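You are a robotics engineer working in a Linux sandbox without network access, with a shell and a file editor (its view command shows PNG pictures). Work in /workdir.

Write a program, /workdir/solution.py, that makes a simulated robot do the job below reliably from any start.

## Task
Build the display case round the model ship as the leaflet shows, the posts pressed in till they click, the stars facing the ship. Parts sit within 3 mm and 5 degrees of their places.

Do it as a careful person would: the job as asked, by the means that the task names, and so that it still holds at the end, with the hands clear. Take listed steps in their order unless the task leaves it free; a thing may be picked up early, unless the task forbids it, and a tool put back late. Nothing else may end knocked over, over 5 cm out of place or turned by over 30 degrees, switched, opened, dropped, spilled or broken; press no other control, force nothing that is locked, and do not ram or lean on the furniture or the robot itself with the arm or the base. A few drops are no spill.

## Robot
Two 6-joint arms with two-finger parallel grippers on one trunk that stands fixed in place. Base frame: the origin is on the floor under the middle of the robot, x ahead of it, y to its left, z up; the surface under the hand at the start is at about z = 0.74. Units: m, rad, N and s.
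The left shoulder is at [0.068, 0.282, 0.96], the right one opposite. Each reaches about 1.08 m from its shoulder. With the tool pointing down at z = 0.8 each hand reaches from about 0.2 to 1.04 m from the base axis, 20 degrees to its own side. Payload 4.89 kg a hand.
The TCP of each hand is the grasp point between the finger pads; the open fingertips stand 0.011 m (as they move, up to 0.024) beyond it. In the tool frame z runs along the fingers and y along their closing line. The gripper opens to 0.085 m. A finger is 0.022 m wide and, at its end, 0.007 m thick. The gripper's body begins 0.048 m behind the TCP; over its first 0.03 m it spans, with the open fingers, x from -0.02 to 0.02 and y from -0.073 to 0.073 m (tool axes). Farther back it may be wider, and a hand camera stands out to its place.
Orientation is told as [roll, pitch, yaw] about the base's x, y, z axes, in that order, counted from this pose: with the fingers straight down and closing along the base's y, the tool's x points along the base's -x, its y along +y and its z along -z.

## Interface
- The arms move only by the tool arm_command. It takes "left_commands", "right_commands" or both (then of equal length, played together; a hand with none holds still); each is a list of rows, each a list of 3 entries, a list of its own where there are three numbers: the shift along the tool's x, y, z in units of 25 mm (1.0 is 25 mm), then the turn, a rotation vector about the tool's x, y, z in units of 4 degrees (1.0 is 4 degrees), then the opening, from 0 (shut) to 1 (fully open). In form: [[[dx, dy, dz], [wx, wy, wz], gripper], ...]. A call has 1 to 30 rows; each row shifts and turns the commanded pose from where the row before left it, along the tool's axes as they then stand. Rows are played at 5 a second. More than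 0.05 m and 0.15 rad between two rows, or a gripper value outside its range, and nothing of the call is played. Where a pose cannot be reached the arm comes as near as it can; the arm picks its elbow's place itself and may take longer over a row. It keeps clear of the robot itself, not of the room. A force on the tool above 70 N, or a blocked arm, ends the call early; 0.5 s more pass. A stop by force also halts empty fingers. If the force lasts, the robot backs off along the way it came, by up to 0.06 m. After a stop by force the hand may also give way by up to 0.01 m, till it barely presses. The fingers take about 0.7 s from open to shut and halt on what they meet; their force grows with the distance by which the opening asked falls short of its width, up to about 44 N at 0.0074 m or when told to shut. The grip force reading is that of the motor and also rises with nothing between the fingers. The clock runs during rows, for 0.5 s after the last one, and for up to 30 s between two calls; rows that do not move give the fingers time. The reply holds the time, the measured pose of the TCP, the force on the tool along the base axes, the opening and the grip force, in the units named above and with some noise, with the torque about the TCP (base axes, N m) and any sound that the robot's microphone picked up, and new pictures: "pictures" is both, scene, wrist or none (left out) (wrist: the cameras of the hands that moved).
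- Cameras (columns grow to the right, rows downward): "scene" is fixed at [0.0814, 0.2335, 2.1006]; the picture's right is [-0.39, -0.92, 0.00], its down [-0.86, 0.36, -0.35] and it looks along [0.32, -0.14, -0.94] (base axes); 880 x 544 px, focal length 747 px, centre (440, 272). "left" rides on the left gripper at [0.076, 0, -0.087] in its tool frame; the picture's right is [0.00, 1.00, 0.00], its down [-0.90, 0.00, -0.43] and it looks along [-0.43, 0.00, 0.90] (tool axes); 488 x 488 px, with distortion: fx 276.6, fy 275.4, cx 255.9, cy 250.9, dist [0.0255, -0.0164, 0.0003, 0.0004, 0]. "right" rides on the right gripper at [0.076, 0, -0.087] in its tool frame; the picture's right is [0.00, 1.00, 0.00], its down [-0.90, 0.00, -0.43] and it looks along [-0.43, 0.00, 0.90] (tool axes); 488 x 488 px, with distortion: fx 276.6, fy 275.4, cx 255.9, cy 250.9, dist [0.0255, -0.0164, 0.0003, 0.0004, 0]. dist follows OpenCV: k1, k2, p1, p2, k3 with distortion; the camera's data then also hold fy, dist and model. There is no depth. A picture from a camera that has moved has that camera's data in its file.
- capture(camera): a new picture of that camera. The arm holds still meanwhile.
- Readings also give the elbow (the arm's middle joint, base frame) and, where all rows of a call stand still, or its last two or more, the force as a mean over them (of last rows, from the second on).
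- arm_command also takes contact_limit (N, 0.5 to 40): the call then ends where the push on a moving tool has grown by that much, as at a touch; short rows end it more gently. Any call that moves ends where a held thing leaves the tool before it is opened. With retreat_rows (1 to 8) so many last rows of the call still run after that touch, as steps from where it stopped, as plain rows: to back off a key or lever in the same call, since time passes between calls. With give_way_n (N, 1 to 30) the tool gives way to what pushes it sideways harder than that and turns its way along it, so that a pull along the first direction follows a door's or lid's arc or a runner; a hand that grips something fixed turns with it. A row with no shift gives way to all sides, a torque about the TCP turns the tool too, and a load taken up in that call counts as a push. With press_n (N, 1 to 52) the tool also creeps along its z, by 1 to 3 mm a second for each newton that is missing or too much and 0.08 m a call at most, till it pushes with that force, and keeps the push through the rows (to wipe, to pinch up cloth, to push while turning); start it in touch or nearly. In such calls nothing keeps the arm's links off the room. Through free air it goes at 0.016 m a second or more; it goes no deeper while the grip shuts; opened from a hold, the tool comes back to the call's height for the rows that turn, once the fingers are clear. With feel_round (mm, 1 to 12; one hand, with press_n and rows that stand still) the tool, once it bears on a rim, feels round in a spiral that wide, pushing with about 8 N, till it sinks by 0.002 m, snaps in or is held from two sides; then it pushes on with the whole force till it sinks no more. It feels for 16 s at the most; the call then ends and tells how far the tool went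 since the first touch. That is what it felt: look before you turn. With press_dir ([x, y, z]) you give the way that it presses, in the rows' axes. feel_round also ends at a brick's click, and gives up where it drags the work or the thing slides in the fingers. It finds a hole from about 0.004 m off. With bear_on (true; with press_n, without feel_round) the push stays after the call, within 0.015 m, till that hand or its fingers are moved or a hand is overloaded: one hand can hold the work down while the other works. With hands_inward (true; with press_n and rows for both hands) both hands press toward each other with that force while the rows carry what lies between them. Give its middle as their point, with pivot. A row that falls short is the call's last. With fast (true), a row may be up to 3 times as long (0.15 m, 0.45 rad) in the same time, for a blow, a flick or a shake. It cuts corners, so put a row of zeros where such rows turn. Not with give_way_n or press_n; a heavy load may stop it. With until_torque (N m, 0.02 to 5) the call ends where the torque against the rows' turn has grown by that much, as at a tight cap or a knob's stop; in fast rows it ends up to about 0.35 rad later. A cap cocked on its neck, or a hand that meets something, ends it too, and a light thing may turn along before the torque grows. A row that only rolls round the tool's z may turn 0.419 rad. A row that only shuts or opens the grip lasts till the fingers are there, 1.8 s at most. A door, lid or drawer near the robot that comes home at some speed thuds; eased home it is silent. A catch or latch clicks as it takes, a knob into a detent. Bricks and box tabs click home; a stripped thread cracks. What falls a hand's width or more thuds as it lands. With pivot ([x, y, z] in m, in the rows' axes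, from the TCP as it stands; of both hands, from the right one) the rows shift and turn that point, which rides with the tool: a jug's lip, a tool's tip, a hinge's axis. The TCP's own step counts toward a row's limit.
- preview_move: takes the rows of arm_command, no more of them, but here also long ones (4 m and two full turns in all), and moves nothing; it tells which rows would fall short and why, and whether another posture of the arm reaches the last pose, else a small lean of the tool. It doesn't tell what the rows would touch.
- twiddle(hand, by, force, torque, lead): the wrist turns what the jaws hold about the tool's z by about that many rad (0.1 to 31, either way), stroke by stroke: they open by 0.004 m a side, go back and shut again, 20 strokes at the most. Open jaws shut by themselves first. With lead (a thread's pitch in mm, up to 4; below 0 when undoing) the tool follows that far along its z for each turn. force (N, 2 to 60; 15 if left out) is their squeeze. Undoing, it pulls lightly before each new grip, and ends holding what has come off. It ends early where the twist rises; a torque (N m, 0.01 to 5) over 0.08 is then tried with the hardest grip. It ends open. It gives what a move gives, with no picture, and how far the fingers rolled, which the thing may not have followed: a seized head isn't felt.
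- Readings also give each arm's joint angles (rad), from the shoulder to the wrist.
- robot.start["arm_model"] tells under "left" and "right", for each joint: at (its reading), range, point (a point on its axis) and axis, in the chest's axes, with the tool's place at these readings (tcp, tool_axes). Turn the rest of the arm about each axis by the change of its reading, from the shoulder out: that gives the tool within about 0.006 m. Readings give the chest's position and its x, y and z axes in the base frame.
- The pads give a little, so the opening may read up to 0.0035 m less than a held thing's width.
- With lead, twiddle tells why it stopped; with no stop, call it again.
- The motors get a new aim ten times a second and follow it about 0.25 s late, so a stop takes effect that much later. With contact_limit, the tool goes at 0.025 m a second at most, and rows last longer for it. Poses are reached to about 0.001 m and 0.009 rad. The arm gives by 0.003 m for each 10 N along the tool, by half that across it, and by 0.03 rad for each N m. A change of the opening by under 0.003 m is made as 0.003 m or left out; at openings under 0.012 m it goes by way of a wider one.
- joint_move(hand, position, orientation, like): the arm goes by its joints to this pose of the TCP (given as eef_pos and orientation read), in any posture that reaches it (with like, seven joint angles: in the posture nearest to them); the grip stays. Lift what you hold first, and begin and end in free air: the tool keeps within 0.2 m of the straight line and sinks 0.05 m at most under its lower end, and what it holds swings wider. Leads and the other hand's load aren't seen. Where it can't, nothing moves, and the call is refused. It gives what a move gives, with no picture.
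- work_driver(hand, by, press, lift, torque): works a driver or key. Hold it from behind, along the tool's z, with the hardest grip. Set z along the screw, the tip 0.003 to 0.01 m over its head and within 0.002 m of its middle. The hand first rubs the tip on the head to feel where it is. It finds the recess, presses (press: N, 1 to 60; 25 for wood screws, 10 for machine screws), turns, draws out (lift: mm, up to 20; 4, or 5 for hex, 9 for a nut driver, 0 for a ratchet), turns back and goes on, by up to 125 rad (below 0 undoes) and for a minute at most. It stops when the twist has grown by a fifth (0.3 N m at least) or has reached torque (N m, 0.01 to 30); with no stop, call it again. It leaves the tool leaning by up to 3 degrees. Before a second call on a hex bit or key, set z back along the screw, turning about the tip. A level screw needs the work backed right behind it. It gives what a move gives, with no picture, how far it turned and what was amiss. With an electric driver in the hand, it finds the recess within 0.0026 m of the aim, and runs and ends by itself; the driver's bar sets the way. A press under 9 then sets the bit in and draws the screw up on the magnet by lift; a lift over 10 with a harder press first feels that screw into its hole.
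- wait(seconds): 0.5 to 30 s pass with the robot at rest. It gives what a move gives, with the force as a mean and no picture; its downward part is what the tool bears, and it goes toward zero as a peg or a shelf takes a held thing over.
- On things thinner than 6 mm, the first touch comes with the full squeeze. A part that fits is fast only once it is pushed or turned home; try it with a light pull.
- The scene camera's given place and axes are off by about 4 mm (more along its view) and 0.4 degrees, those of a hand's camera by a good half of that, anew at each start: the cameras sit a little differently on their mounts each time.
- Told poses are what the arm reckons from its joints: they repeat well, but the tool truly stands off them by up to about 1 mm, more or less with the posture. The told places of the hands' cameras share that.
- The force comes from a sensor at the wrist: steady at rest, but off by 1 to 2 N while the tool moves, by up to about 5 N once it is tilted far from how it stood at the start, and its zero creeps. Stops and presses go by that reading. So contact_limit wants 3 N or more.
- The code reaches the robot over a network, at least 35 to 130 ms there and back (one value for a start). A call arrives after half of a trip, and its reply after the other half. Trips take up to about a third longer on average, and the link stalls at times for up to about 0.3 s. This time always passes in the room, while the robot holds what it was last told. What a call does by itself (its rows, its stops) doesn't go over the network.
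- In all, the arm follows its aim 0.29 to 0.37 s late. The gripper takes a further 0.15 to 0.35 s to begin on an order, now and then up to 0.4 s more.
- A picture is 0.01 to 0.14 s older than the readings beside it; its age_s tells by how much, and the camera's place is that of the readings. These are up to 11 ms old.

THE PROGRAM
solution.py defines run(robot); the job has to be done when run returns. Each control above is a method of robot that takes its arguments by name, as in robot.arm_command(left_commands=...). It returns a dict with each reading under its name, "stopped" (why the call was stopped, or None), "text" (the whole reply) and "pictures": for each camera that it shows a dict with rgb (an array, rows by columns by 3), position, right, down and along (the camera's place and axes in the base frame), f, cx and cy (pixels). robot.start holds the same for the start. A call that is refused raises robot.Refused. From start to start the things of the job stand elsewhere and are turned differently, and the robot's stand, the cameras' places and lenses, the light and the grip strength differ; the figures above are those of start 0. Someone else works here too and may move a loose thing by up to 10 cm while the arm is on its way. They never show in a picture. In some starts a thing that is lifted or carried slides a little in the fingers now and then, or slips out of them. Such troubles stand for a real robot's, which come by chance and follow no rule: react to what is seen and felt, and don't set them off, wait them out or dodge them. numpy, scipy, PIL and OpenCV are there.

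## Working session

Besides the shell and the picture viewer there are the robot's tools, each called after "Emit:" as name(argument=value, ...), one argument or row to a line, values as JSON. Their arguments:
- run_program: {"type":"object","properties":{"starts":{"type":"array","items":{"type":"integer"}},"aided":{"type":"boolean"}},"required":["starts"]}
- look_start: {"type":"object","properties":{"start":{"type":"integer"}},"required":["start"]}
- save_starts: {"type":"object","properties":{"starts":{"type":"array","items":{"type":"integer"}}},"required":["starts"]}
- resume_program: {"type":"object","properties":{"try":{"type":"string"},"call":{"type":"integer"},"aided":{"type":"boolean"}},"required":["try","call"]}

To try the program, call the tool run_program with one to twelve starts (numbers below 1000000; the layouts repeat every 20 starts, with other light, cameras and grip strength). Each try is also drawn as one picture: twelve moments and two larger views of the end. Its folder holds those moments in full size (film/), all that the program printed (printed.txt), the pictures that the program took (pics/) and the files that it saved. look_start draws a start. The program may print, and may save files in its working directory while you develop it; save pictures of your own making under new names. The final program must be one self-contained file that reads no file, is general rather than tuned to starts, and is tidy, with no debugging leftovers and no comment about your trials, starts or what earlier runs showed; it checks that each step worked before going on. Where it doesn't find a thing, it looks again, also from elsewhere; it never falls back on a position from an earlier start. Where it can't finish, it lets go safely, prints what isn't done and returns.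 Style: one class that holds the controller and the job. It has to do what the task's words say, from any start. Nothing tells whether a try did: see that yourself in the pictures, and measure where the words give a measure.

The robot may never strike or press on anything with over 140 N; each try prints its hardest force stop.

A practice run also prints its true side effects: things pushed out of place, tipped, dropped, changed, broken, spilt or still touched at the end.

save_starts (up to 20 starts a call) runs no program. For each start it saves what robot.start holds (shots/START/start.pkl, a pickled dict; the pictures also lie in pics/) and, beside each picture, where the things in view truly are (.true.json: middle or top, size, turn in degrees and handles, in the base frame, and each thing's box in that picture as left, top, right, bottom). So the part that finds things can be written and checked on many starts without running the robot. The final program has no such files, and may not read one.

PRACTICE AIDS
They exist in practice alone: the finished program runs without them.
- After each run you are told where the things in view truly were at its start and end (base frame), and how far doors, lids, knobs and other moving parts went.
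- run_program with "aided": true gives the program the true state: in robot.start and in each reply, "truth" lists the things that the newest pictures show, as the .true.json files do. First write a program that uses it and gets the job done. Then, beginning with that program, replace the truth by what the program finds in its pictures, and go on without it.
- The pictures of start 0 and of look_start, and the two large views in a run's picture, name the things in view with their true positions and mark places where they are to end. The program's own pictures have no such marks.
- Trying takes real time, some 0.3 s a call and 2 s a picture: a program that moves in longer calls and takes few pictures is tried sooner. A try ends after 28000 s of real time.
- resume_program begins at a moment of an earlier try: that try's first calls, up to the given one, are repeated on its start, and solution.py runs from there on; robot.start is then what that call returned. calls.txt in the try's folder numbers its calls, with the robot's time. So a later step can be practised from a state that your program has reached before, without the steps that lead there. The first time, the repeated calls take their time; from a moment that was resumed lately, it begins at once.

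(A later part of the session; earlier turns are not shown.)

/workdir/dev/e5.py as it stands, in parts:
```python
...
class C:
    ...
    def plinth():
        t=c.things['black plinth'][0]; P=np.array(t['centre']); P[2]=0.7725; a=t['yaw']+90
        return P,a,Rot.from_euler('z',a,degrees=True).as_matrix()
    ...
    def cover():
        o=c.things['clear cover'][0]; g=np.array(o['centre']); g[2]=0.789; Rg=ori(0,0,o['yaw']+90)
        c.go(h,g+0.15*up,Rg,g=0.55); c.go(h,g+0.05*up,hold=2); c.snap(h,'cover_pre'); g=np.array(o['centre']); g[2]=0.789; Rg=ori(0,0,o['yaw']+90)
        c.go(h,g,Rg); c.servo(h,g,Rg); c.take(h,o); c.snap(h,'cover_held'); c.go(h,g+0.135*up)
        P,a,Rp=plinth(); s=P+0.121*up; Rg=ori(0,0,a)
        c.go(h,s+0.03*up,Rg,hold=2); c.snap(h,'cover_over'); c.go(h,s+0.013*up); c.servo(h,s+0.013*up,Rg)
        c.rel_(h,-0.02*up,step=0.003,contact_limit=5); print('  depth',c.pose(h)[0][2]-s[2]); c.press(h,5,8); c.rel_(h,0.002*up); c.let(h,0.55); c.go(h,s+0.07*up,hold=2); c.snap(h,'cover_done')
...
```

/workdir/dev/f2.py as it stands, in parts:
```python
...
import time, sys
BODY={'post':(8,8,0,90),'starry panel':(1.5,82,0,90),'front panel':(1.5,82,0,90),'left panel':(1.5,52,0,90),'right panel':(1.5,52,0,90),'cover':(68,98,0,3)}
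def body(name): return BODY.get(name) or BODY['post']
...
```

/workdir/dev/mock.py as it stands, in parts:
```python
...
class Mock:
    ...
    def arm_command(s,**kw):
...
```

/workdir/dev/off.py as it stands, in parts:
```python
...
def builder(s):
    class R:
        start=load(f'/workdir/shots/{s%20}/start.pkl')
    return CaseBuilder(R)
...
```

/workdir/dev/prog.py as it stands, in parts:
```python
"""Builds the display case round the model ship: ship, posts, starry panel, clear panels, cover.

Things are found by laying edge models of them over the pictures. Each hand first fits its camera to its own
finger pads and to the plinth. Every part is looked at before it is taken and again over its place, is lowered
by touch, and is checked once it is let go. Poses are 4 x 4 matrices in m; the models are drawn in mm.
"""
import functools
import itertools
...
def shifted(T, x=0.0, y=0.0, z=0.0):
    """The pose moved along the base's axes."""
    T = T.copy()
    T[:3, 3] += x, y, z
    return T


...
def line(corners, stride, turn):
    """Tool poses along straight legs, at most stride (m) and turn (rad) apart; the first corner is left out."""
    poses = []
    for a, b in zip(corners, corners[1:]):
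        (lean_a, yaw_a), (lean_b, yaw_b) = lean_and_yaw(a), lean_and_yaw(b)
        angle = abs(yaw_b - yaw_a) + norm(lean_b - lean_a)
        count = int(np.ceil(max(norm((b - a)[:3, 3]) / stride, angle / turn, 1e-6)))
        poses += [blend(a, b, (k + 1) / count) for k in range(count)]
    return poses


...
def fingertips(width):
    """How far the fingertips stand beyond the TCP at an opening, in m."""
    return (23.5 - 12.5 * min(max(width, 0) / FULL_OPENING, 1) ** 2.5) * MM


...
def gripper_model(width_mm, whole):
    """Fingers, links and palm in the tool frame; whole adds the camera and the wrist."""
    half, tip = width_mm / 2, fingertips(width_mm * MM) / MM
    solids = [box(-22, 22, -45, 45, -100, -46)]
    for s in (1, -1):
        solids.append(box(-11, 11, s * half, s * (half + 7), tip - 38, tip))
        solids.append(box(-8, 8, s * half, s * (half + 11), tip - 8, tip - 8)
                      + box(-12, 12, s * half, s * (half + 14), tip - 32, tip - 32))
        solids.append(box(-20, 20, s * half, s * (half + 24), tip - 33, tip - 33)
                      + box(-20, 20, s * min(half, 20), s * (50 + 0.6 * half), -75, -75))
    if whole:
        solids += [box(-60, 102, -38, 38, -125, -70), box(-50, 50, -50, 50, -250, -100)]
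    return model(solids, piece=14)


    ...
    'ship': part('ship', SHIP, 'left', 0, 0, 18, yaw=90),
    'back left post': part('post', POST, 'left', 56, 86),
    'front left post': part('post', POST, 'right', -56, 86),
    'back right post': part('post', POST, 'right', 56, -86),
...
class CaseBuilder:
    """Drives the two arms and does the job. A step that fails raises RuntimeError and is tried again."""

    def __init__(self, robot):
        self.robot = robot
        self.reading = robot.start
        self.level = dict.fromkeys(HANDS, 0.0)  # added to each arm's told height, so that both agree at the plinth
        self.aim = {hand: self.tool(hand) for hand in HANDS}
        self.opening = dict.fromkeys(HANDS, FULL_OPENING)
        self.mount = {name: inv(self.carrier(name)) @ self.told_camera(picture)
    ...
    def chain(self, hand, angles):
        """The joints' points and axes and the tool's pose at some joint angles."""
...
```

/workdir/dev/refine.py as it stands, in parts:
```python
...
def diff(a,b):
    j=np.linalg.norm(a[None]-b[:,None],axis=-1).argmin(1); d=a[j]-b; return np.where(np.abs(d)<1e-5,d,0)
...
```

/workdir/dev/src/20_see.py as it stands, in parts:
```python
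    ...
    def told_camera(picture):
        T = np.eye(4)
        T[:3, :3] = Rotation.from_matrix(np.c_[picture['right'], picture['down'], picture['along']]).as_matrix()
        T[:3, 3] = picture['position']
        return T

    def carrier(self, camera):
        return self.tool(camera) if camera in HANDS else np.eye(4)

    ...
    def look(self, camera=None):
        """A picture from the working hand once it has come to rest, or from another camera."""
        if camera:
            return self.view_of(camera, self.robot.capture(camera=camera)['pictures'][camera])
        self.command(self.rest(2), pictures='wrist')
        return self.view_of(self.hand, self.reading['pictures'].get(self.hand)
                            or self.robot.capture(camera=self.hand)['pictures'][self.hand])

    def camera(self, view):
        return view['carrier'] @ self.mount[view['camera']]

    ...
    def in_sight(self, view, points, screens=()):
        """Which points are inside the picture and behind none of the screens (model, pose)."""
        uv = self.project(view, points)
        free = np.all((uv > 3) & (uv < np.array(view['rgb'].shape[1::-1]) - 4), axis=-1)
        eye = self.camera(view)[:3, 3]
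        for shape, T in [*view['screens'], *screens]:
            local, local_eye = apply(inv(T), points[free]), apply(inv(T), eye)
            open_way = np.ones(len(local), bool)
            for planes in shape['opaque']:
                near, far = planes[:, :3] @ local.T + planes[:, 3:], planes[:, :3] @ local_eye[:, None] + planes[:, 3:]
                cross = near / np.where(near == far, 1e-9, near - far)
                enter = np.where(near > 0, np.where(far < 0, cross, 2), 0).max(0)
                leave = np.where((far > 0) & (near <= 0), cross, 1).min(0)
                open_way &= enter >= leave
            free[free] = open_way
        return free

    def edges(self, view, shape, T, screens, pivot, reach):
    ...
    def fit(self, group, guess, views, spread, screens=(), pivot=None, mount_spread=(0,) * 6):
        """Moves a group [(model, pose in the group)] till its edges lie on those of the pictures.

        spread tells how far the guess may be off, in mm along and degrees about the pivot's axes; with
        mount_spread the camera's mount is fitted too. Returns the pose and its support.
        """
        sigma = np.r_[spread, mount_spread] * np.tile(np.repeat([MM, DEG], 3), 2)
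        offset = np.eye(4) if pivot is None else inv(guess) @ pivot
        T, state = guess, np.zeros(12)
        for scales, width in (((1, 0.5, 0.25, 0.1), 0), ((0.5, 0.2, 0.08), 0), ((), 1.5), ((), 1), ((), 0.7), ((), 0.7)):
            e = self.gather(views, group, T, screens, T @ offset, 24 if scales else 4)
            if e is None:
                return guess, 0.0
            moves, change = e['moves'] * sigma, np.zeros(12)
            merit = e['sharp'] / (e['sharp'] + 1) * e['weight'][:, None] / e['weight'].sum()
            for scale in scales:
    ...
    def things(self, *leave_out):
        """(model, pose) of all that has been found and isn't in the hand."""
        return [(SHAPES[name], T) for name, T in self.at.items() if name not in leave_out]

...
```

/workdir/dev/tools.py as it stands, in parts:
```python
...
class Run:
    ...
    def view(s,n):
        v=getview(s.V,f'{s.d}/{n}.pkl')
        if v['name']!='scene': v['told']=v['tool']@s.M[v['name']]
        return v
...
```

```bash
cd /workdir/dev; cp -r src src_v1; python3 - <<'P'
from off import *
np.set_printoptions(precision=3,suppress=True,linewidth=150)
c=builder(0); a=c.robot.start['arm_model']['left']
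print(np.array(a['range']).T)
P,A,T=c.chain('left',np.array(c.reading['left_joint angles'])); print(np.c_[P,A]); print(T[:3,3])
P
cat w_planA.py; ls /workdir/runs | sed 's/_start.*//' | uniq -c; du -sh /workdir/runs; df -h /workdir | tail -1; tail -40 /workdir/runs/012_start62/log.txt
```

```text
[[-2.967 -1.658  0.     0.035 -1.152 -2.967 -3.054]
 [ 2.967  1.955  0.     2.862  4.765  2.967  3.054]]
[[ 0.06   0.42   0.96   0.     0.    -1.   ]
 [ 0.068  0.282  0.96  -0.058  0.998  0.   ]
 [ 0.068  0.282  0.96   0.     0.     0.   ]
 [ 0.117  0.416  1.381 -0.058  0.998  0.   ]
 [ 0.505  0.439  1.325  0.058 -0.998 -0.   ]
 [ 0.512  0.312  1.325  0.998  0.058  0.001]
 [ 0.612  0.318  1.225 -0.001 -0.     1.   ]]
[0.612 0.318 1.083]
def make_plan(rng):
    k = rng.integers(0, 3)
    return {n: rng.uniform(0.15, 1.0) for n in PANELS[k:] + ['cover']}
      1 002
      1 003
      1 004
      1 005
      1 006
      1 007
      6 008
     10 009
     10 010
      4 011
     12 012
     12 013
     10 014
2.9G	/workdir/runs
/dev/vda        252G  4.4G   77G   6% /
 239.4 c120 v30 let go [1.6 0.9 -0.5 -0.0 -0.4 -0.1]
 245.1 c124 v31 plinth q 0.97 moved [0.6 0.9 0.0 0.0 0.0 -0.0]
 245.1 c124 v31 == install back right post
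 250.1 c126 v32 locate back right post q 0.78 moved [-0.1 0.4 -0.2 -0.0 0.2 0.3] err [-0.7 -0.2 0.6] yaw 0.1 tilt 0.2/0
 263.0 c134 v32 fetched back right post w [16.0] F 33.6 lean [0.1 0.0] yaw [0.6] err [-0.8 0.4 -0.5] yaw 0.6 tilt 0.3/0
 267.3 c136 v33 in hand q 0.81 slid [-0.1 0.0 -0.5] err [-0.8 -0.4 0.5] yaw 0.1 tilt 0.2/0
 267.3 c136 v33 plinth q 0.91 moved [-0.8 0.2 0.0 0.0 0.0 0.1]
 272.6 c139 v33 lowered [-0.0 0.2 1.6 -0.1 -0.1 0.3] F [0.0, -0.6, 1.1]
 274.2 c140 v33 press 8  [779.4 -85.7 854.1] [-0.9, -0.8, 7.6] False
 275.9 c141 v33 press 14  [779.5 -85.6 854.1] [-2.1, -1.4, 13.4] False
 277.5 c142 v33 press 20  [779.8 -85.5 854.0] [-2.6, -1.7, 18.7] False
 279.1 c143 v33 press 26  [780.4 -85.7 853.5] [-1.4, -1.4, 25.7] False
 279.1 c143 v33 let go [1.8 0.4 0.9 0.0 -0.6 0.3]
 291.6 c151 v33 press 8  [779.5 -86.0 889.3] [0.3, -0.1, 7.8] False
 293.2 c152 v33 press 14  [780.1 -85.7 889.3] [-0.1, -0.3, 13.2] False
 294.8 c153 v33 press 20  [780.2 -85.8 889.1] [-0.7, -0.6, 20.7] False
 296.4 c154 v33 press 26  [780.4 -85.9 889.0] [-1.0, -0.7, 26.0] False
 298.1 c155 v33   heard snap None tcp [780.2 -86.0 888.1]
 298.1 c155 v33 press 33  [780.2 -86.0 888.1] [-4.9, -1.9, 32.2] True
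 302.9 c158 v34 plinth q 0.92 moved [0.5 0.5 0.0 0.0 0.0 0.2]
 302.9 c158 v34 == install front right post
 307.5 c160 v35 locate front right post q 0.86 moved [0.7 0.4 0.1 -0.0 0.1 -0.3] err [-0.3 -0.2 0.9] yaw -0.6 tilt 0.1/0
 316.3 c165 v35 fetched front right post w [16.0] F 33.7 lean [-0.0 -0.1] yaw [-0.4] err [-0.3 0.2 0.9] yaw -0.4 tilt 0.1/0
 320.6 c167 v36 in hand q 0.79 slid [-0.0 -0.0 1.1] err [-0.9 -0.5 -0.3] yaw 0.0 tilt 0.4/1
 320.6 c167 v36 plinth q 0.88 moved [0.3 0.4 0.0 0.0 0.0 -0.1]
 327.2 c171 v36 lowered [-0.0 0.0 1.1 -0.0 -0.4 0.1] F [0.6, -0.3, 1.3]
 328.9 c172 v36 press 8  [667.5 -85.0 855.3] [-0.6, -0.5, 7.1] False
 330.5 c173 v36 press 14  [667.7 -84.9 855.2] [-1.7, -1.0, 15.3] False
 332.1 c174 v36 press 20  [668.2 -84.8 855.1] [-2.3, -1.4, 19.6] False
 333.7 c175 v36   heard snap None tcp [667.7 -85.5 854.1]
 333.7 c175 v36 press 26  [667.7 -85.5 854.1] [-5.8, -3.3, 24.6] True
 333.7 c175 v36 let go [0.2 -0.4 -0.2 -0.0 -0.4 0.0]
 339.3 c179 v37 plinth q 0.89 moved [-0.5 0.3 0.0 0.0 0.0 -0.1]
 339.3 c179 v37 == install starry panel
 351.4 c183 v38 locate starry panel q 0.82 moved [-0.3 1.4 0.0 -0.0 -0.2 -0.0] err [0.7 0.1 -0.2] yaw -0.2 tilt 0.2/0
 361.7 c189 v38 fetched starry panel w [2.8] F 28.7 lean [-0.4 0.1] yaw [-89.9] err [0.2 0.1 0.1] yaw 0.1 tilt 0.1/0
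 363.4 c190 v38   heard None stopped in row 5 (left hand): the held thing left the tool; the commanded pose is now the measured one tcp [801.6 208.8 981.4]
 363.4 c190 v38 !! the starry panel slipped out of the fingers
 363.4 c190 v38 == install starry panel
 363.4 c191 v38 LOST starry panel [([0.777, 0.223, 0.808], -90.0, 37)]
```

View /workdir/start0/pics/000_scene.png

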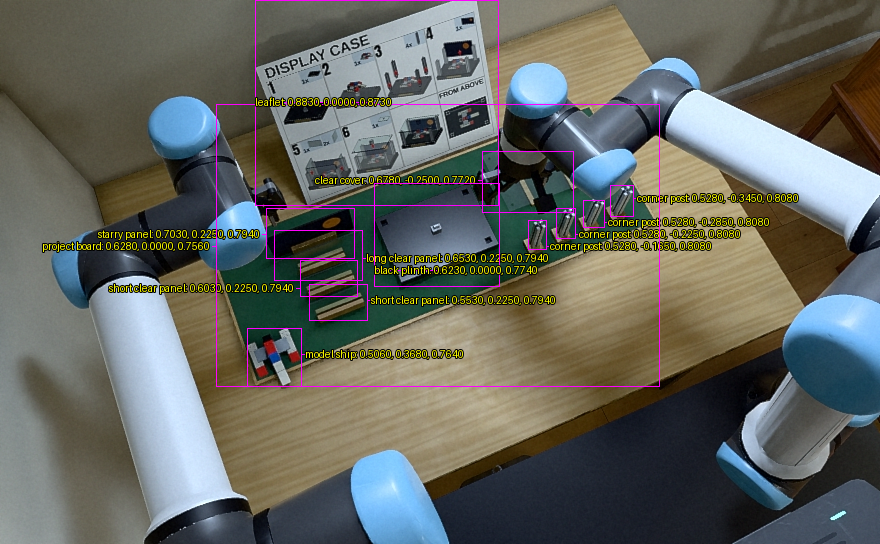

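```bash
cd /workdir/dev; cat > src/10_head.py <<'EOF'
"""Builds the display case round the model ship: ship, posts, starry panel, clear panels, cover.

Things are found by laying edge models of them over the pictures. Each hand first feels the plinth's height and
fits its camera to it. Every part is looked at before it is taken and again over its place, is lowered by touch,
and is checked once it is let go. A part that has been moved or has slipped out is searched for and taken again.
Poses are 4 x 4 matrices in m; the models are drawn in mm.
"""
import functools
import itertools

import cv2
import numpy as np
from numpy.linalg import inv, norm
from scipy.optimize import linear_sum_assignment
from scipy.spatial import ConvexHull
from scipy.spatial.transform import Rotation

MM, DEG = 0.001, np.pi / 180
MM_DEG = np.repeat([MM, DEG], 3)
HANDS = ('left', 'right')
DOWN = np.diag([-1.0, 1.0, -1.0, 1.0])  # the tool with its fingers down and its camera toward the robot
HERE = np.eye(4)
STILL = [0.0, 0.0, 0.0]
CORNERS = ((1, 1), (-1, 1), (1, -1), (-1, -1))
TABLE = 0.74  # rough height; the hands measure it
HALF_WIDTH = 0.6  # the table stands in a corner: the arms stay within its width
LINK_RADIUS = 0.065
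FULL_OPENING = 0.085
GIVE = 0.53 * MM  # how far the arm's aim sinks under the tool for each newton of push
CELL = 0.003
GRID = np.mgrid[0.26:1.14:CELL, -HALF_WIDTH:HALF_WIDTH:CELL, 0:1].transpose(1, 2, 3, 0)[:, :, 0]


# ----- Poses -----

def pose(x=0.0, y=0.0, z=0.0, yaw=0.0, pitch=0.0, roll=0.0):
    return step([x, y, z, 0, 0, yaw]) @ step([0, 0, 0, 0, pitch, 0]) @ step([0, 0, 0, roll, 0, 0])


def step(twist):
    """The pose that a shift and a rotation vector make; also for an array of them."""
    twist = np.array(twist, float)
    T = np.tile(HERE, (*twist.shape[:-1], 1, 1))
    T[..., :3, :3], T[..., :3, 3] = Rotation.from_rotvec(twist[..., 3:]).as_matrix(), twist[..., :3]
    return T


def twist_of(T):
    return np.r_[T[:3, 3], Rotation.from_matrix(T[:3, :3]).as_rotvec()]


def apply(T, points):
    return np.asarray(points) @ T[:3, :3].T + T[:3, 3]


def shifted(T, x=0.0, y=0.0, z=0.0):
    """The pose moved along the base's axes."""
    T = T.copy()
    T[:3, 3] += x, y, z
    return T


def at_height(T, z):
    return shifted(T, z=z - T[2, 3])


def heading(tool):
    """A tool's turn about the vertical; also for an array of tool poses."""
    T = tool @ DOWN
    return np.arctan2(T[..., 1, 0] - T[..., 0, 1], T[..., 0, 0] + T[..., 1, 1])


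def lean(tool):
    """The level rotation vector by which a tool leans after its turn about the vertical."""
    return twist_of(tool @ DOWN @ pose(yaw=-heading(tool)))[3:]


def effort(tools):
    """How awkward tool poses are: it grows with their lean and their turn."""
    return (np.arccos(np.clip(-tools[..., 2, 2], -1, 1)) / DEG) ** 2 / 60 + 3 * np.abs(heading(tools))


def blend(a, b, shares):
    """Tool poses between two others; they never turn through the back, where the wrist ends."""
    start, end = (np.r_[T[:3, 3], lean(T), STILL, 0, 0, heading(T)] for T in (a, b))
    between = start + np.multiply.outer(shares, end - start)
    return step(between[:, :6]) @ step(between[:, 6:]) @ DOWN


def line(corners, stride, turn):
    """Tool poses along straight legs, at most stride (m) and turn (rad) apart; the first corner is left out."""
    poses = []
    for a, b in zip(corners, corners[1:]):
        angle = abs(heading(b) - heading(a)) + norm(lean(b) - lean(a))
        count = np.ceil(max(norm((b - a)[:3, 3]) / stride, angle / turn, 1e-6))
        poses += list(blend(a, b, np.arange(1, count + 1) / count))
    return poses


def distinct(features, radius, count):
    """The indices of the first so many rows that are more than a radius apart."""
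    free, chosen = np.ones(len(features), bool), []
    while free.any() and len(chosen) < count:
        chosen.append(free.argmax())
        free &= norm(features - features[chosen[-1]], axis=1) > radius
    return chosen


# ----- Models -----

def box(x0, x1, y0, y1, z0, z1):
    return [(x, y, z) for x in (x0, x1) for y in (y0, y1) for z in (z0, z1)]


def prism(outline, y0, y1):
    return [(x, y, z) for x, z in outline for y in (y0, y1)]


def slope(x0, x1, y0, y1, z0):
    return prism([(x0, z0), (x0, z0 + 1.7), (x1, z0 + 9.6), (x1, z0)], y0, y1)


def ring(x, y, z, radius, count):
    return [(x + radius * np.cos(a), y + radius * np.sin(a), z) for a in np.arange(count) * 2 * np.pi / count]


def oblong(half_x, half_y, z):
    return [(half_x * a, half_y * b, z) for a, b in ((1, 1), (-1, 1), (-1, -1), (1, -1))]


def model(solids=(), clear=(), marks=(), piece=10, faint=12.0, channels=np.eye(3)):
    """Face planes, edges and short edge pieces of convex solids, each given by its corners in mm.

    Clear solids hide nothing and show all their edges; marks are mere outlines. An edge counts as seen
    where the picture, mixed by channels, changes across it by about faint or more.
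    """
    hulls, edges = [], []
    for corners, opaque in [(c, True) for c in solids] + [(c, False) for c in clear]:
        corners = np.unique(np.array(corners, float), axis=0)
        planes = np.unique(ConvexHull(corners).equations.round(5) + 0.0, axis=0)
        hulls.append(planes * [1, 1, 1, MM])
        on = np.abs(corners @ planes[:, :3].T + planes[:, 3]) < 0.02
        for i, j in itertools.combinations(range(len(planes)), 2):
            ends = corners[on[:, i] & on[:, j]]
            if len(ends) == 2:
                edges.append((*ends, planes[i, :3] * opaque, planes[j, :3] * opaque))
    for outline in marks:
        edges += [(a, b, STILL, STILL) for a, b in zip(np.array(outline), np.roll(outline, 1, 0))]
    pieces = []
    for a, b, n1, n2 in edges:
        count = int(np.ceil(norm(b - a) / piece))
        pieces += [((a + (b - a) * (k + 0.5) / count) * MM, (b - a) / count / 2 * MM, n1, n2) for k in range(count)]
    faces = max(map(len, hulls), default=1)
    hulls = np.reshape([np.resize(planes, (faces, 4)) for planes in hulls], (-1, faces, 4))
    wires = np.array(edges)[:, :2] * MM
    return dict(zip(('mid', 'half', 'n1', 'n2'), np.transpose(pieces, (1, 0, 2))), solids=solids, wires=wires,
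                hulls=hulls, opaque=hulls[:len(solids)], low=wires.min((0, 1)), high=wires.max((0, 1)),
                channels=channels / faint)


def pierced(hulls, starts, ends, margin=0.0):
    """Which straight lines run through any of some convex hulls, these grown by a margin."""
    near, far = (hulls[..., :3] @ points.T + hulls[..., 3:] - margin for points in (starts, ends))
    cross = near / np.where(near == far, 1e-9, near - far)
    enter = np.where(near > 0, np.where(far < 0, cross, 2), 0).max(1)
    leave = np.where((far > 0) & (near <= 0), cross, 1).min(1)
    return (enter < leave).any(0)


def crosses(wires, thing, margin):
    """Whether any of some straight lines comes within a margin of a thing (model, pose)."""
    shape, wires = thing[0], apply(inv(thing[1]), wires)
    wires = wires[np.all((wires.max(1) > shape['low'] - margin) & (wires.min(1) < shape['high'] + margin), axis=1)]
    return len(wires) > 0 and pierced(shape['hulls'], wires[:, 0], wires[:, 1], margin).any()


def collide(first, second, margin):
    return any(crosses(apply(T, shape['wires']), other, margin) for (shape, T), other in ((first, second), (second, first)))


def fingertips(width):
    """How far the fingertips stand beyond the TCP at an opening, in m."""
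    return (23.5 - 12.5 * min(max(width, 0) / FULL_OPENING, 1) ** 2.5) * MM


@functools.lru_cache(None)
def gripper_model(width_mm, whole):
    """Fingers, links and palm in the tool frame; whole adds the camera and the wrist."""
    half, tip = width_mm / 2, fingertips(width_mm * MM) / MM
    solids = [box(-22, 22, -45, 45, -100, -46)]
    for s in (1, -1):
        solids.append(box(-11, 11, s * half, s * (half + 7), tip - 38, tip))
        solids.append(box(-8, 8, s * half, s * (half + 11), tip - 8, tip - 8)
                      + box(-12, 12, s * half, s * (half + 14), tip - 32, tip - 32))
        solids.append(box(-20, 20, s * half, s * (half + 24), tip - 33, tip - 33)
                      + box(-20, 20, s * min(half, 20), s * (50 + 0.6 * half), -75, -75))
    if whole:
        solids += [box(-60, 102, -38, 38, -125, -70), box(-50, 50, -50, 50, -300, -100)]
    return model(solids)


# ----- The things of the job; x points to the back of the table, y to the left -----

RACKS = [pose(x * MM, 225 * MM) for x in (-75, -25, 25, 75)]
HOLDERS = [pose(-100 * MM, y * MM, 16 * MM) for y in (-165, -225, -285, -345)]
RAILS = pose(50 * MM, -250 * MM, 10 * MM)
FORECOURT = pose(-0.21, 0.02, -0.009, 90 * DEG)  # the table in front of the board
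ROUND_THE_RACKS = [[], [(-0.2, 0.39, 0)], [(0, 0.45, 0), (-0.2, 0.39, 0)]]  # low ways to the forecourt

BOARD = model([box(x + s * 2.1, x + s * 10, 185, 265, 0, 23.5) for x in (-75, -25, 25, 75) for s in (1, -1)]
              + [box(-115, -85, y - 15, y + 15, 0, 16) for y in (-165, -225, -285, -345)]
              + [box(-20, 120, y - 5, y + 5, 0, 9.6) for y in (-205, -295)], marks=[oblong(144, 414, 0)], piece=15)
TABLE_TOP = model([box(-500, 500, -700, 700, -60, -9), box(-150, 150, -420, 420, -9, 0)], piece=20)
LEAFLET = model([prism([(157, -9), (298, 256), (352, -9)], -212, 212)], piece=20)
PLINTH = model([box(-72, 72, -102, 102, -24, 0), box(-6, 6, -9, 9, 0, 18), box(-2.5, 2.5, -6, 6, 18, 27)])
PLINTH_RIM = model(marks=[oblong(72, 102, -1.5)], faint=6, channels=np.array([[-1.0], [2.0], [-1.0]]))
SHIP = model([slope(-56.3, -32.3, -8, 8, 0), box(-32.3, 39.7, -8, 8, 0, 9.6), slope(-32.3, -16.3, -8, 8, 9.6),
              box(-16.3, 23.7, -8, 8, 9.6, 19.2), box(23.7, 39.7, -8, 8, 9.6, 19.2),
              slope(-16.3, -0.3, -8, 8, 19.2), box(-0.3, 23.7, -8, 8, 19.2, 28.8)]
             + [slope(-24.3, -8.3, s * 24, s * 40, 0) for s in (1, -1)]
             + [box(-8.3, 39.7, s * 24, s * 40, 0, 9.6) for s in (1, -1)]
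             + [box(-0.3, 23.7, s * 8, s * 32, 9.6, 12.8) for s in (1, -1)], piece=8)
POST = model([box(a * 1.6, a * 8, b * 1.6, b * 8, 0, 87.7) + box(a * 3.3, a * 8, b * 3.3, b * 8, 91, 91)
              for a, b in CORNERS] + [box(-3, 3, -3, 3, 0, 88), box(-5, 5, -5, 5, -12, 0),
                                      box(-1.8, 1.8, -1.8, 1.8, 88, 95) + [(0, 0, 100)]])
COVER = model([ring(0, 0, 4, 11.1, 16) + ring(0, 0, 25.3, 11.1, 16)], [box(-68, 68, -98, 98, 0, 3)],
              [ring(56 * a, 86 * b, 3, 2.9, 8) for a, b in CORNERS], piece=15, faint=4)

# Coloured spots (colour, weight, place in mm) that a thing is first searched by; the best score is 1.
SHIP_SPOTS = [('red', 0.25, (12, 0, 29)), ('red', 0.25, (-16, 32, 6)), ('red', 0.25, (-16, -32, 6)),
              ('blue', 0.25, (-8, 0, 25))]
PLINTH_SPOTS = [('green', weight / 16, (a * u * (72 + margin), b * v * (102 + margin), 0))
                for weight, margin in ((1, 10), (-1, -10))
                for a, b in CORNERS for u, v in ((1, 0.25), (1, 0.75), (0.25, 1), (0.75, 1))]
PLANET = np.array([[-1.5, -45, 60]]) * MM  # on the starry side of the starry panel

HALF_TURN = pose(yaw=np.pi)
PANEL_TURNS = [HERE, HALF_TURN, pose(z=0.09, roll=np.pi), pose(z=0.09, pitch=np.pi)]


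def holds(width, spots, yaws, pitches, rolls=(0,), depths=(0,)):
    """Tool poses on a part, and their costs: the fingertips lie some depth beyond a spot and the tool leans
    about that (mm and degrees). The first spot, yaw and depth are the best."""
    costs, tools = [], []
    for (i, spot), (j, yaw), (k, depth), pitch, roll in itertools.product(
            enumerate(spots), enumerate(yaws), enumerate(depths), pitches, rolls):
        costs.append(4 * i + j + 4 * k + 3 * abs(roll))
        tools.append(pose(*np.multiply(spot, MM), yaw * DEG) @ DOWN @ pose(pitch=pitch * DEG, roll=roll * DEG)
                     @ pose(z=depth * MM - fingertips(width)))
    return np.array(costs), np.array(tools)


# What is known of each kind of part:
#   body: half the size of the box that it is searched by when it has fallen, in mm
#   turns: the turns that leave it the same
#   holds, width, opening: the ways to grip it, its width there, the opening to come with
#   looks: where it is looked at from, as shifts of the grip along the tool's axes
#   loose, slide: how far it may be off where it waits, and in the fingers (mm and degrees, as for fit)
#   play: how far it can slide down before it leaves the fingers
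#   depth, slack: how deep it goes into its place, and how far over that it may stop and still have gone in
#   top, gap: a point on its top for the fingertips to push on, and their opening for that
#   forces: the pushes, in N, that are tried in turn to get it home
SHIP_KIND = dict(
    shape=SHIP, turns=[HERE], width=0.016, opening=0.034, looks=[(0, 0, -0.11), (0, 0, -0.04)],
    holds=holds(0.016, [(0, 0, 15.2), (-13, 0, 15.2), (-13, 0, 18.2), (-28, 0, 9.2)], (0, 180), range(-40, 41, 8),
                range(-24, 25, 6)),
    loose=(4, 4, 3, 4, 4, 4), slide=(2, 0.5, 3, 3, 3, 0.5), play=0.015, depth=0.009, slack=0.003,
    top=(0.006, 0, 0.0305), gap=0.0, forces=(8,))
POST_KIND = dict(
    shape=POST, body=(8, 8, 45.5), turns=[pose(yaw=k * np.pi / 2) for k in range(4)],
    width=0.016, opening=0.038, looks=[(0, 0, -0.055)],
    holds=holds(0.016, [(0, 0, 62), (0, 0, 74), (0, 0, 45)], (0,), range(-90, 91, 15), depths=(4.3, 0, -2)),
    loose=(1.5, 1.5, 0.5, 0.3, 0.3, 1), slide=(0.3, 0.2, 5, 0.1, 0.5, 0.2), play=0.033, depth=0.012, slack=0.005,
    top=(0, 0, 0.091), gap=0.007, forces=(8, 14, 20, 26, 33, 41, 50))
COVER_KIND = dict(
    shape=COVER, body=(68, 98, 1.5), turns=[HERE, HALF_TURN], width=0.022, opening=0.047, looks=[(0, 0, -0.05)],
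    holds=holds(0.022, [(0, 0, 7), (0, 0, 12)], (0, 45, -45, 90, -90), range(-45, 46, 15)),
    loose=(3, 3, 0.5, 0.2, 0.2, 2), slide=(0.7, 0.2, 1.5, 0.2, 1, 1), play=0.02, depth=0.01, slack=0.004,
    top=(0, 0, 0.0253), gap=0.0, forces=(5,))


def panel_kind(half, clear=True):
    plate = [box(-1.5, 1.5, -half, half, 0, 90)]
    spots = [(0, 0, 52.5), (0, 0, 68)] + [(0, s * (half - inset), z)
                                          for inset, z in ((28, 62), (24, 45), (15, 75)) for s in (1, -1)]
    return dict(
        shape=model(clear=plate, piece=15, faint=4) if clear else model(plate, piece=15, faint=6),
        body=(1.5, half, 45), turns=PANEL_TURNS if clear else [HERE], width=0.003, opening=0.023,
        looks=[(0, 0.045, -0.06)], holds=holds(0.003, spots, (-90, 90), range(-90, 91, 15)),
        loose=(0.7, 2, 0.3, 0.1, 0.5, 0.3), slide=None, play=0.037, depth=0.1, slack=0.025,
        top=(0, 0, 0.09), gap=0.0, forces=(5,))


# The parts in the leaflet's order, with the hand that takes each and its place on the plinth.
PARTS = {
    'ship': dict(SHIP_KIND, hand='left', place=pose(0, 0, 0.018, 90 * DEG)),
    'back left post': dict(POST_KIND, hand='left', place=pose(0.056, 0.086)),
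    'front left post': dict(POST_KIND, hand='right', place=pose(-0.056, 0.086)),
    'back right post': dict(POST_KIND, hand='right', place=pose(0.056, -0.086)),
    'front right post': dict(POST_KIND, hand='right', place=pose(-0.056, -0.086)),
    'starry panel': dict(panel_kind(82, clear=False), hand='left', place=pose(0.056, 0)),
    'right panel': dict(panel_kind(52), hand='left', place=pose(0, -0.086, yaw=90 * DEG)),
    'left panel': dict(panel_kind(52), hand='left', place=pose(0, 0.086, yaw=90 * DEG)),
    'front panel': dict(panel_kind(82), hand='left', place=pose(-0.056, 0)),
    'cover': dict(COVER_KIND, hand='right', place=pose(0, 0, 0.091)),
}
POSTS = [name for name in PARTS if name.endswith('post')]
PANELS = [name for name in PARTS if name.endswith('panel')]
SHAPES = dict({name: part['shape'] for name, part in PARTS.items()}, board=BOARD, plinth=PLINTH)

PARKED = {'left': pose(0.42, 0.33, 1.03) @ DOWN, 'right': pose(0.42, -0.36, 1.03) @ DOWN}
OVERHEAD = TABLE + 0.21  # a height of the tool that clears all things on the board
LOOKOUTS = [(0.62, 0), (0.62, 0.3), (0.62, -0.3), (0.42, 0.15), (0.42, -0.15), (0.8, 0.35), (0.8, -0.35)]
STATIONS = [(-0.02, 0, 0), (-0.05, 0.1, 0), (-0.12, 0, 0), (-0.05, -0.1, 0), (-0.03, 0, 70), (-0.03, 0, -70)]
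CLOSE_STATIONS = [(0, 0, -100), (0, 0, -35), (0, 0, 35), (0, 0, 100)]  # x, y and yaw of the tool about a place
ATTEMPTS = 14


class CaseBuilder:
    """Drives the two arms and does the job. A step that fails raises RuntimeError and is tried again."""

    def __init__(self, robot):
        self.robot = robot
        self.reading = robot.start
        self.level = dict.fromkeys(HANDS, 0.0)  # added to each arm's told height, so that both agree at the plinth
        self.aim = {hand: self.tool(hand) for hand in HANDS}
        self.opening = dict.fromkeys(HANDS, FULL_OPENING)
        self.mount = {name: inv(self.carrier(name)) @ self.told_camera(picture)
                      for name, picture in robot.start['pictures'].items()}
        self.hand = 'left'  # the hand at work; the other one is parked
        self.held = None  # name of the part in that hand
        self.grasp = None  # that part's pose in the tool frame
        self.at = {}  # poses of the things found, but for the held one
        self.lost = {}  # last poses of the things that have to be searched for
        self.sightings = {}  # close views of the parts that were found again
        self.stand = {}  # where each part can be set down, in the board's frame
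        self.home = set()  # the parts that were heard or felt to go home
        self.done = set()  # those that were also seen in their places
        self.fumbles = 0  # how often in a row a part could not be taken
        self.misses = 0  # how often the held part has failed to go in
        self.clicked = False
        self.random = np.random.default_rng(0)
EOF
python3 - <<'P'
import re
s=open('src/20_see.py').read()
a=s.index("        eye = self.camera(view)[:3, 3]\n        for shape, T in [*view['screens']"); b=s.index("        return free\n")
s=s[:a]+"""        eye = self.camera(view)[None, :3, 3]
        for shape, T in [*view['screens'], *screens]:
            free[free] = ~pierced(shape['opaque'], apply(inv(T), points[free]), apply(inv(T), eye))
"""+s[b:]
s=s.replace("np.r_[spread, mount_spread] * np.tile(np.repeat([MM, DEG], 3), 2)","np.r_[spread * MM_DEG, mount_spread * MM_DEG]")
s=s.replace("offset = np.eye(4) if pivot is None","offset = HERE if pivot is None").replace("if camera in HANDS else np.eye(4)","if camera in HANDS else HERE")
open('src/20_see.py','w').write(s)
P
cat > src/30_move.py <<'EOF'
    # ----- Arms -----

    def tool(self, hand=None):
        hand = hand or self.hand
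        roll, pitch, yaw = self.reading[hand + '_orientation']
        return shifted(pose(*self.reading[hand + '_eef_pos'], yaw, pitch, roll) @ DOWN, z=self.level[hand])

    def width(self, hand=None):
        return self.reading[(hand or self.hand) + '_grip_width']

    def held_pose(self):
        return self.tool() @ self.grasp

    def rest(self, count):
        return [[STILL, STILL, self.opening[self.hand] / FULL_OPENING]] * count

    def lose(self, name, trouble):
        """Notes that a part has to be searched for, and ends the step."""
        self.lost[name] = self.at.pop(name)
        self.home.discard(name)
        self.done.discard(name)
        raise RuntimeError(f'the {name} {trouble}')

    def command(self, rows, **options):
        """Plays rows on the working hand; tells whether a touch ended them. Notes clicks and slips."""
        self.reading = self.robot.arm_command(**{self.hand + '_commands': rows}, **options)
        stopped = self.reading['stopped']
        self.clicked |= any(sound in str(self.reading.get('heard')) for sound in ('snap', 'click'))
        if stopped:
            self.aim[self.hand] = self.tool()
        if self.held and self.width() < PARTS[self.held]['width'] / 2:
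            name, self.at[self.held], self.held = self.held, self.held_pose(), None
            self.lose(name, 'slipped out of the fingers')
        if stopped and not options.keys() & {'contact_limit', 'press_n'}:
            raise RuntimeError(stopped)
        return bool(stopped)

    def move(self, *corners, stride=0.035, touch=None):
        """Goes through tool poses in straight legs; with touch (N) it stops at a contact and tells so."""
        poses = [self.aim[self.hand]] + line([self.aim[self.hand], *corners], stride, 0.12)
        steps = [twist_of(inv(a) @ b) for a, b in zip(poses, poses[1:])]
        rows = [[(s[:3] / 0.025).tolist(), (s[3:] / (4 * DEG)).tolist(), self.rest(1)[0][2]] for s in steps]
        rows += self.rest(0 if touch else 1)
        for k in range(0, len(rows), 30):
            if self.command(rows[k:k + 30], **({'contact_limit': touch} if touch else {})):
                return True
            self.aim[self.hand] = poses[:k + 31][-1]
        if norm((self.tool() - corners[-1])[:3, 3]) > 0.008:
            self.aim[self.hand] = self.tool()
            raise RuntimeError('the arm fell short')
        return False

    def settle_on(self, goal, point):
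        """Feels its way to a tool pose and trims it till a point of the tool frame stands where it should;
        tells whether a touch stopped it."""
        if self.move(goal, stride=0.005, touch=6):
            return True
        for _ in range(3):
            miss = apply(goal, point) - apply(self.tool(), point)
            if norm(miss[:2]) > 0.5 * MM:
                self.move(shifted(self.aim[self.hand], *0.7 * miss))
        return False

    def rise(self, height, **options):
        return self.move(shifted(self.aim[self.hand], z=height), **options)

    def draw_back(self, length):
        self.move(self.aim[self.hand] @ pose(z=-length), stride=0.015)

    def set_opening(self, width):
        if width != self.opening[self.hand]:
            self.opening[self.hand] = width
            self.command(self.rest(1))

    def press(self, force, rows=4, **options):
        """Pushes down with a force and keeps the push."""
        aim = self.aim[self.hand]
        self.command(self.rest(rows), press_n=force, press_dir=(-self.tool()[2, :3]).tolist(), **options)
        push = max(self.reading[self.hand + '_wrist_force'][2], 0)
        self.aim[self.hand] = at_height(self.tool() if options else aim, self.tool()[2, 3] - GIVE * push)

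    def chain(self, hand, angles):
        """The joints' points and axes and the tool's pose at some joint angles."""
        arm, T, home = self.robot.start['arm_model'][hand], np.eye(4), np.eye(4)
        T[:3] = np.c_[np.transpose(self.robot.start['chest axes']), self.robot.start['chest position']]
        home[:3] = np.c_[np.transpose(arm['tool_axes']), arm['tcp']]
        points, axes = np.array(arm['point']), np.array(arm['axis'])
        for k, turn in enumerate(step(np.c_[0 * axes, axes * (angles - arm['at'])[:, None]])):
            turn = shifted(turn, *points[k] - apply(turn, points[k]))
            points[k], axes[k], T = apply(T, points[k]), T[:3, :3] @ axes[k], T @ turn
        return points, axes, T @ home

    def obstacles(self):
        return self.things() + [(shape, self.at['board']) for shape in (TABLE_TOP, LEAFLET) if 'board' in self.at]

    def in_reach(self, hand, corners, check_way=False):
        """Whether the arm can take up tool poses in turn: well within its joints' ranges, with its wrist bent,
        within the table's width and with its links off all things."""
        angles = np.array(self.reading[hand + '_joint angles'], float)
        low, high = np.array(self.robot.start['arm_model'][hand]['range']).T
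        for corner, start in zip(corners, [self.aim[hand], *corners]):
            way = line([start, corner], 0.08, 0.4)
            for T in way:
                for _ in range(8):
                    points, axes, tool = self.chain(hand, angles)
                    miss = np.r_[(T - tool)[:3, 3], twist_of(T @ inv(tool))[3:]]
                    if norm(miss) < 1e-3:
                        break
                    J = np.r_[np.cross(axes, tool[:3, 3] - points).T, axes.T]
                    change = J.T @ np.linalg.solve(J @ J.T + 1e-4 * np.eye(6), miss)
                    angles = np.clip(angles + change / max(1, np.abs(change).max() / 0.4), low, high)
                if check_way or T is way[-1]:
                    spare = np.minimum(angles - low, high - angles)[high > low].min()
                    side = max(points[3:, 1].max() + LINK_RADIUS, apply(T, gripper_model(50, True)['wires'])[..., 1].max())
                    links = np.stack([points[3:5], points[4:6]], 1)
                    if (norm(miss) > 1e-3 or spare < 0.1 or abs(axes[4] @ axes[6]) > 0.94 or side > HALF_WIDTH
                            or any(crosses(links, thing, LINK_RADIUS) for thing in self.obstacles())):
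                        return False
        return True

    def is_clear(self, tools, width, margin, load=()):
        """Whether the hand at this opening, with a load [(model, pose in the tool)], keeps off all things."""
        moving = [(gripper_model(round(width / MM), True), HERE), *load]
        return not any(collide((shape, tool @ within), thing, margin)
                       for tool in tools for shape, within in moving for thing in self.obstacles())

    def travel(self, goal, detours=((),)):
        """Goes to a height that is clear of all things (with a load, the lowest), across, and on to the goal.

        A load is given room to slide down. detours are lists of places on the board that the way may lead through.
        """
        start, width, load = self.aim[self.hand], self.opening[self.hand], []
        if self.held:
            part = PARTS[self.held]
            width = part['width']
            load = [(part['shape'], inv(T) @ shifted(T, z=0.005 - part['play']) @ self.grasp) for T in (start, goal)]
            load.append((part['shape'], self.grasp))
        low, high = sorted((start[2, 3], goal[2, 3]))
        under, over = list(np.arange(low, high, 0.02)), list(np.arange(high, high + 0.25, 0.01))
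        for z, via in itertools.product(under + over if self.held else over + under[::-1], detours):
            places = np.array([start[:3, 3], *(apply(self.at['board'], place) for place in via), goal[:3, 3]])
            covered = np.cumsum(np.r_[0, norm(np.diff(places[:, :2], axis=0), axis=1) + 1e-9])
            across = blend(start, goal, covered / covered[-1])
            across[:, :2, 3], across[:, 2, 3] = places[:, :2], z
            if (self.is_clear(line(across, 0.016, 0.1), width, 0.01, load)
                    and self.in_reach(self.hand, [*across, goal], check_way=True)):
                self.move(*across, goal)
                return
        raise RuntimeError('no clear way')

    def use(self, hand):
        if hand != self.hand:
            self.travel(PARKED[self.hand])
            self.hand = hand
EOF
```

```text
(no output)
```

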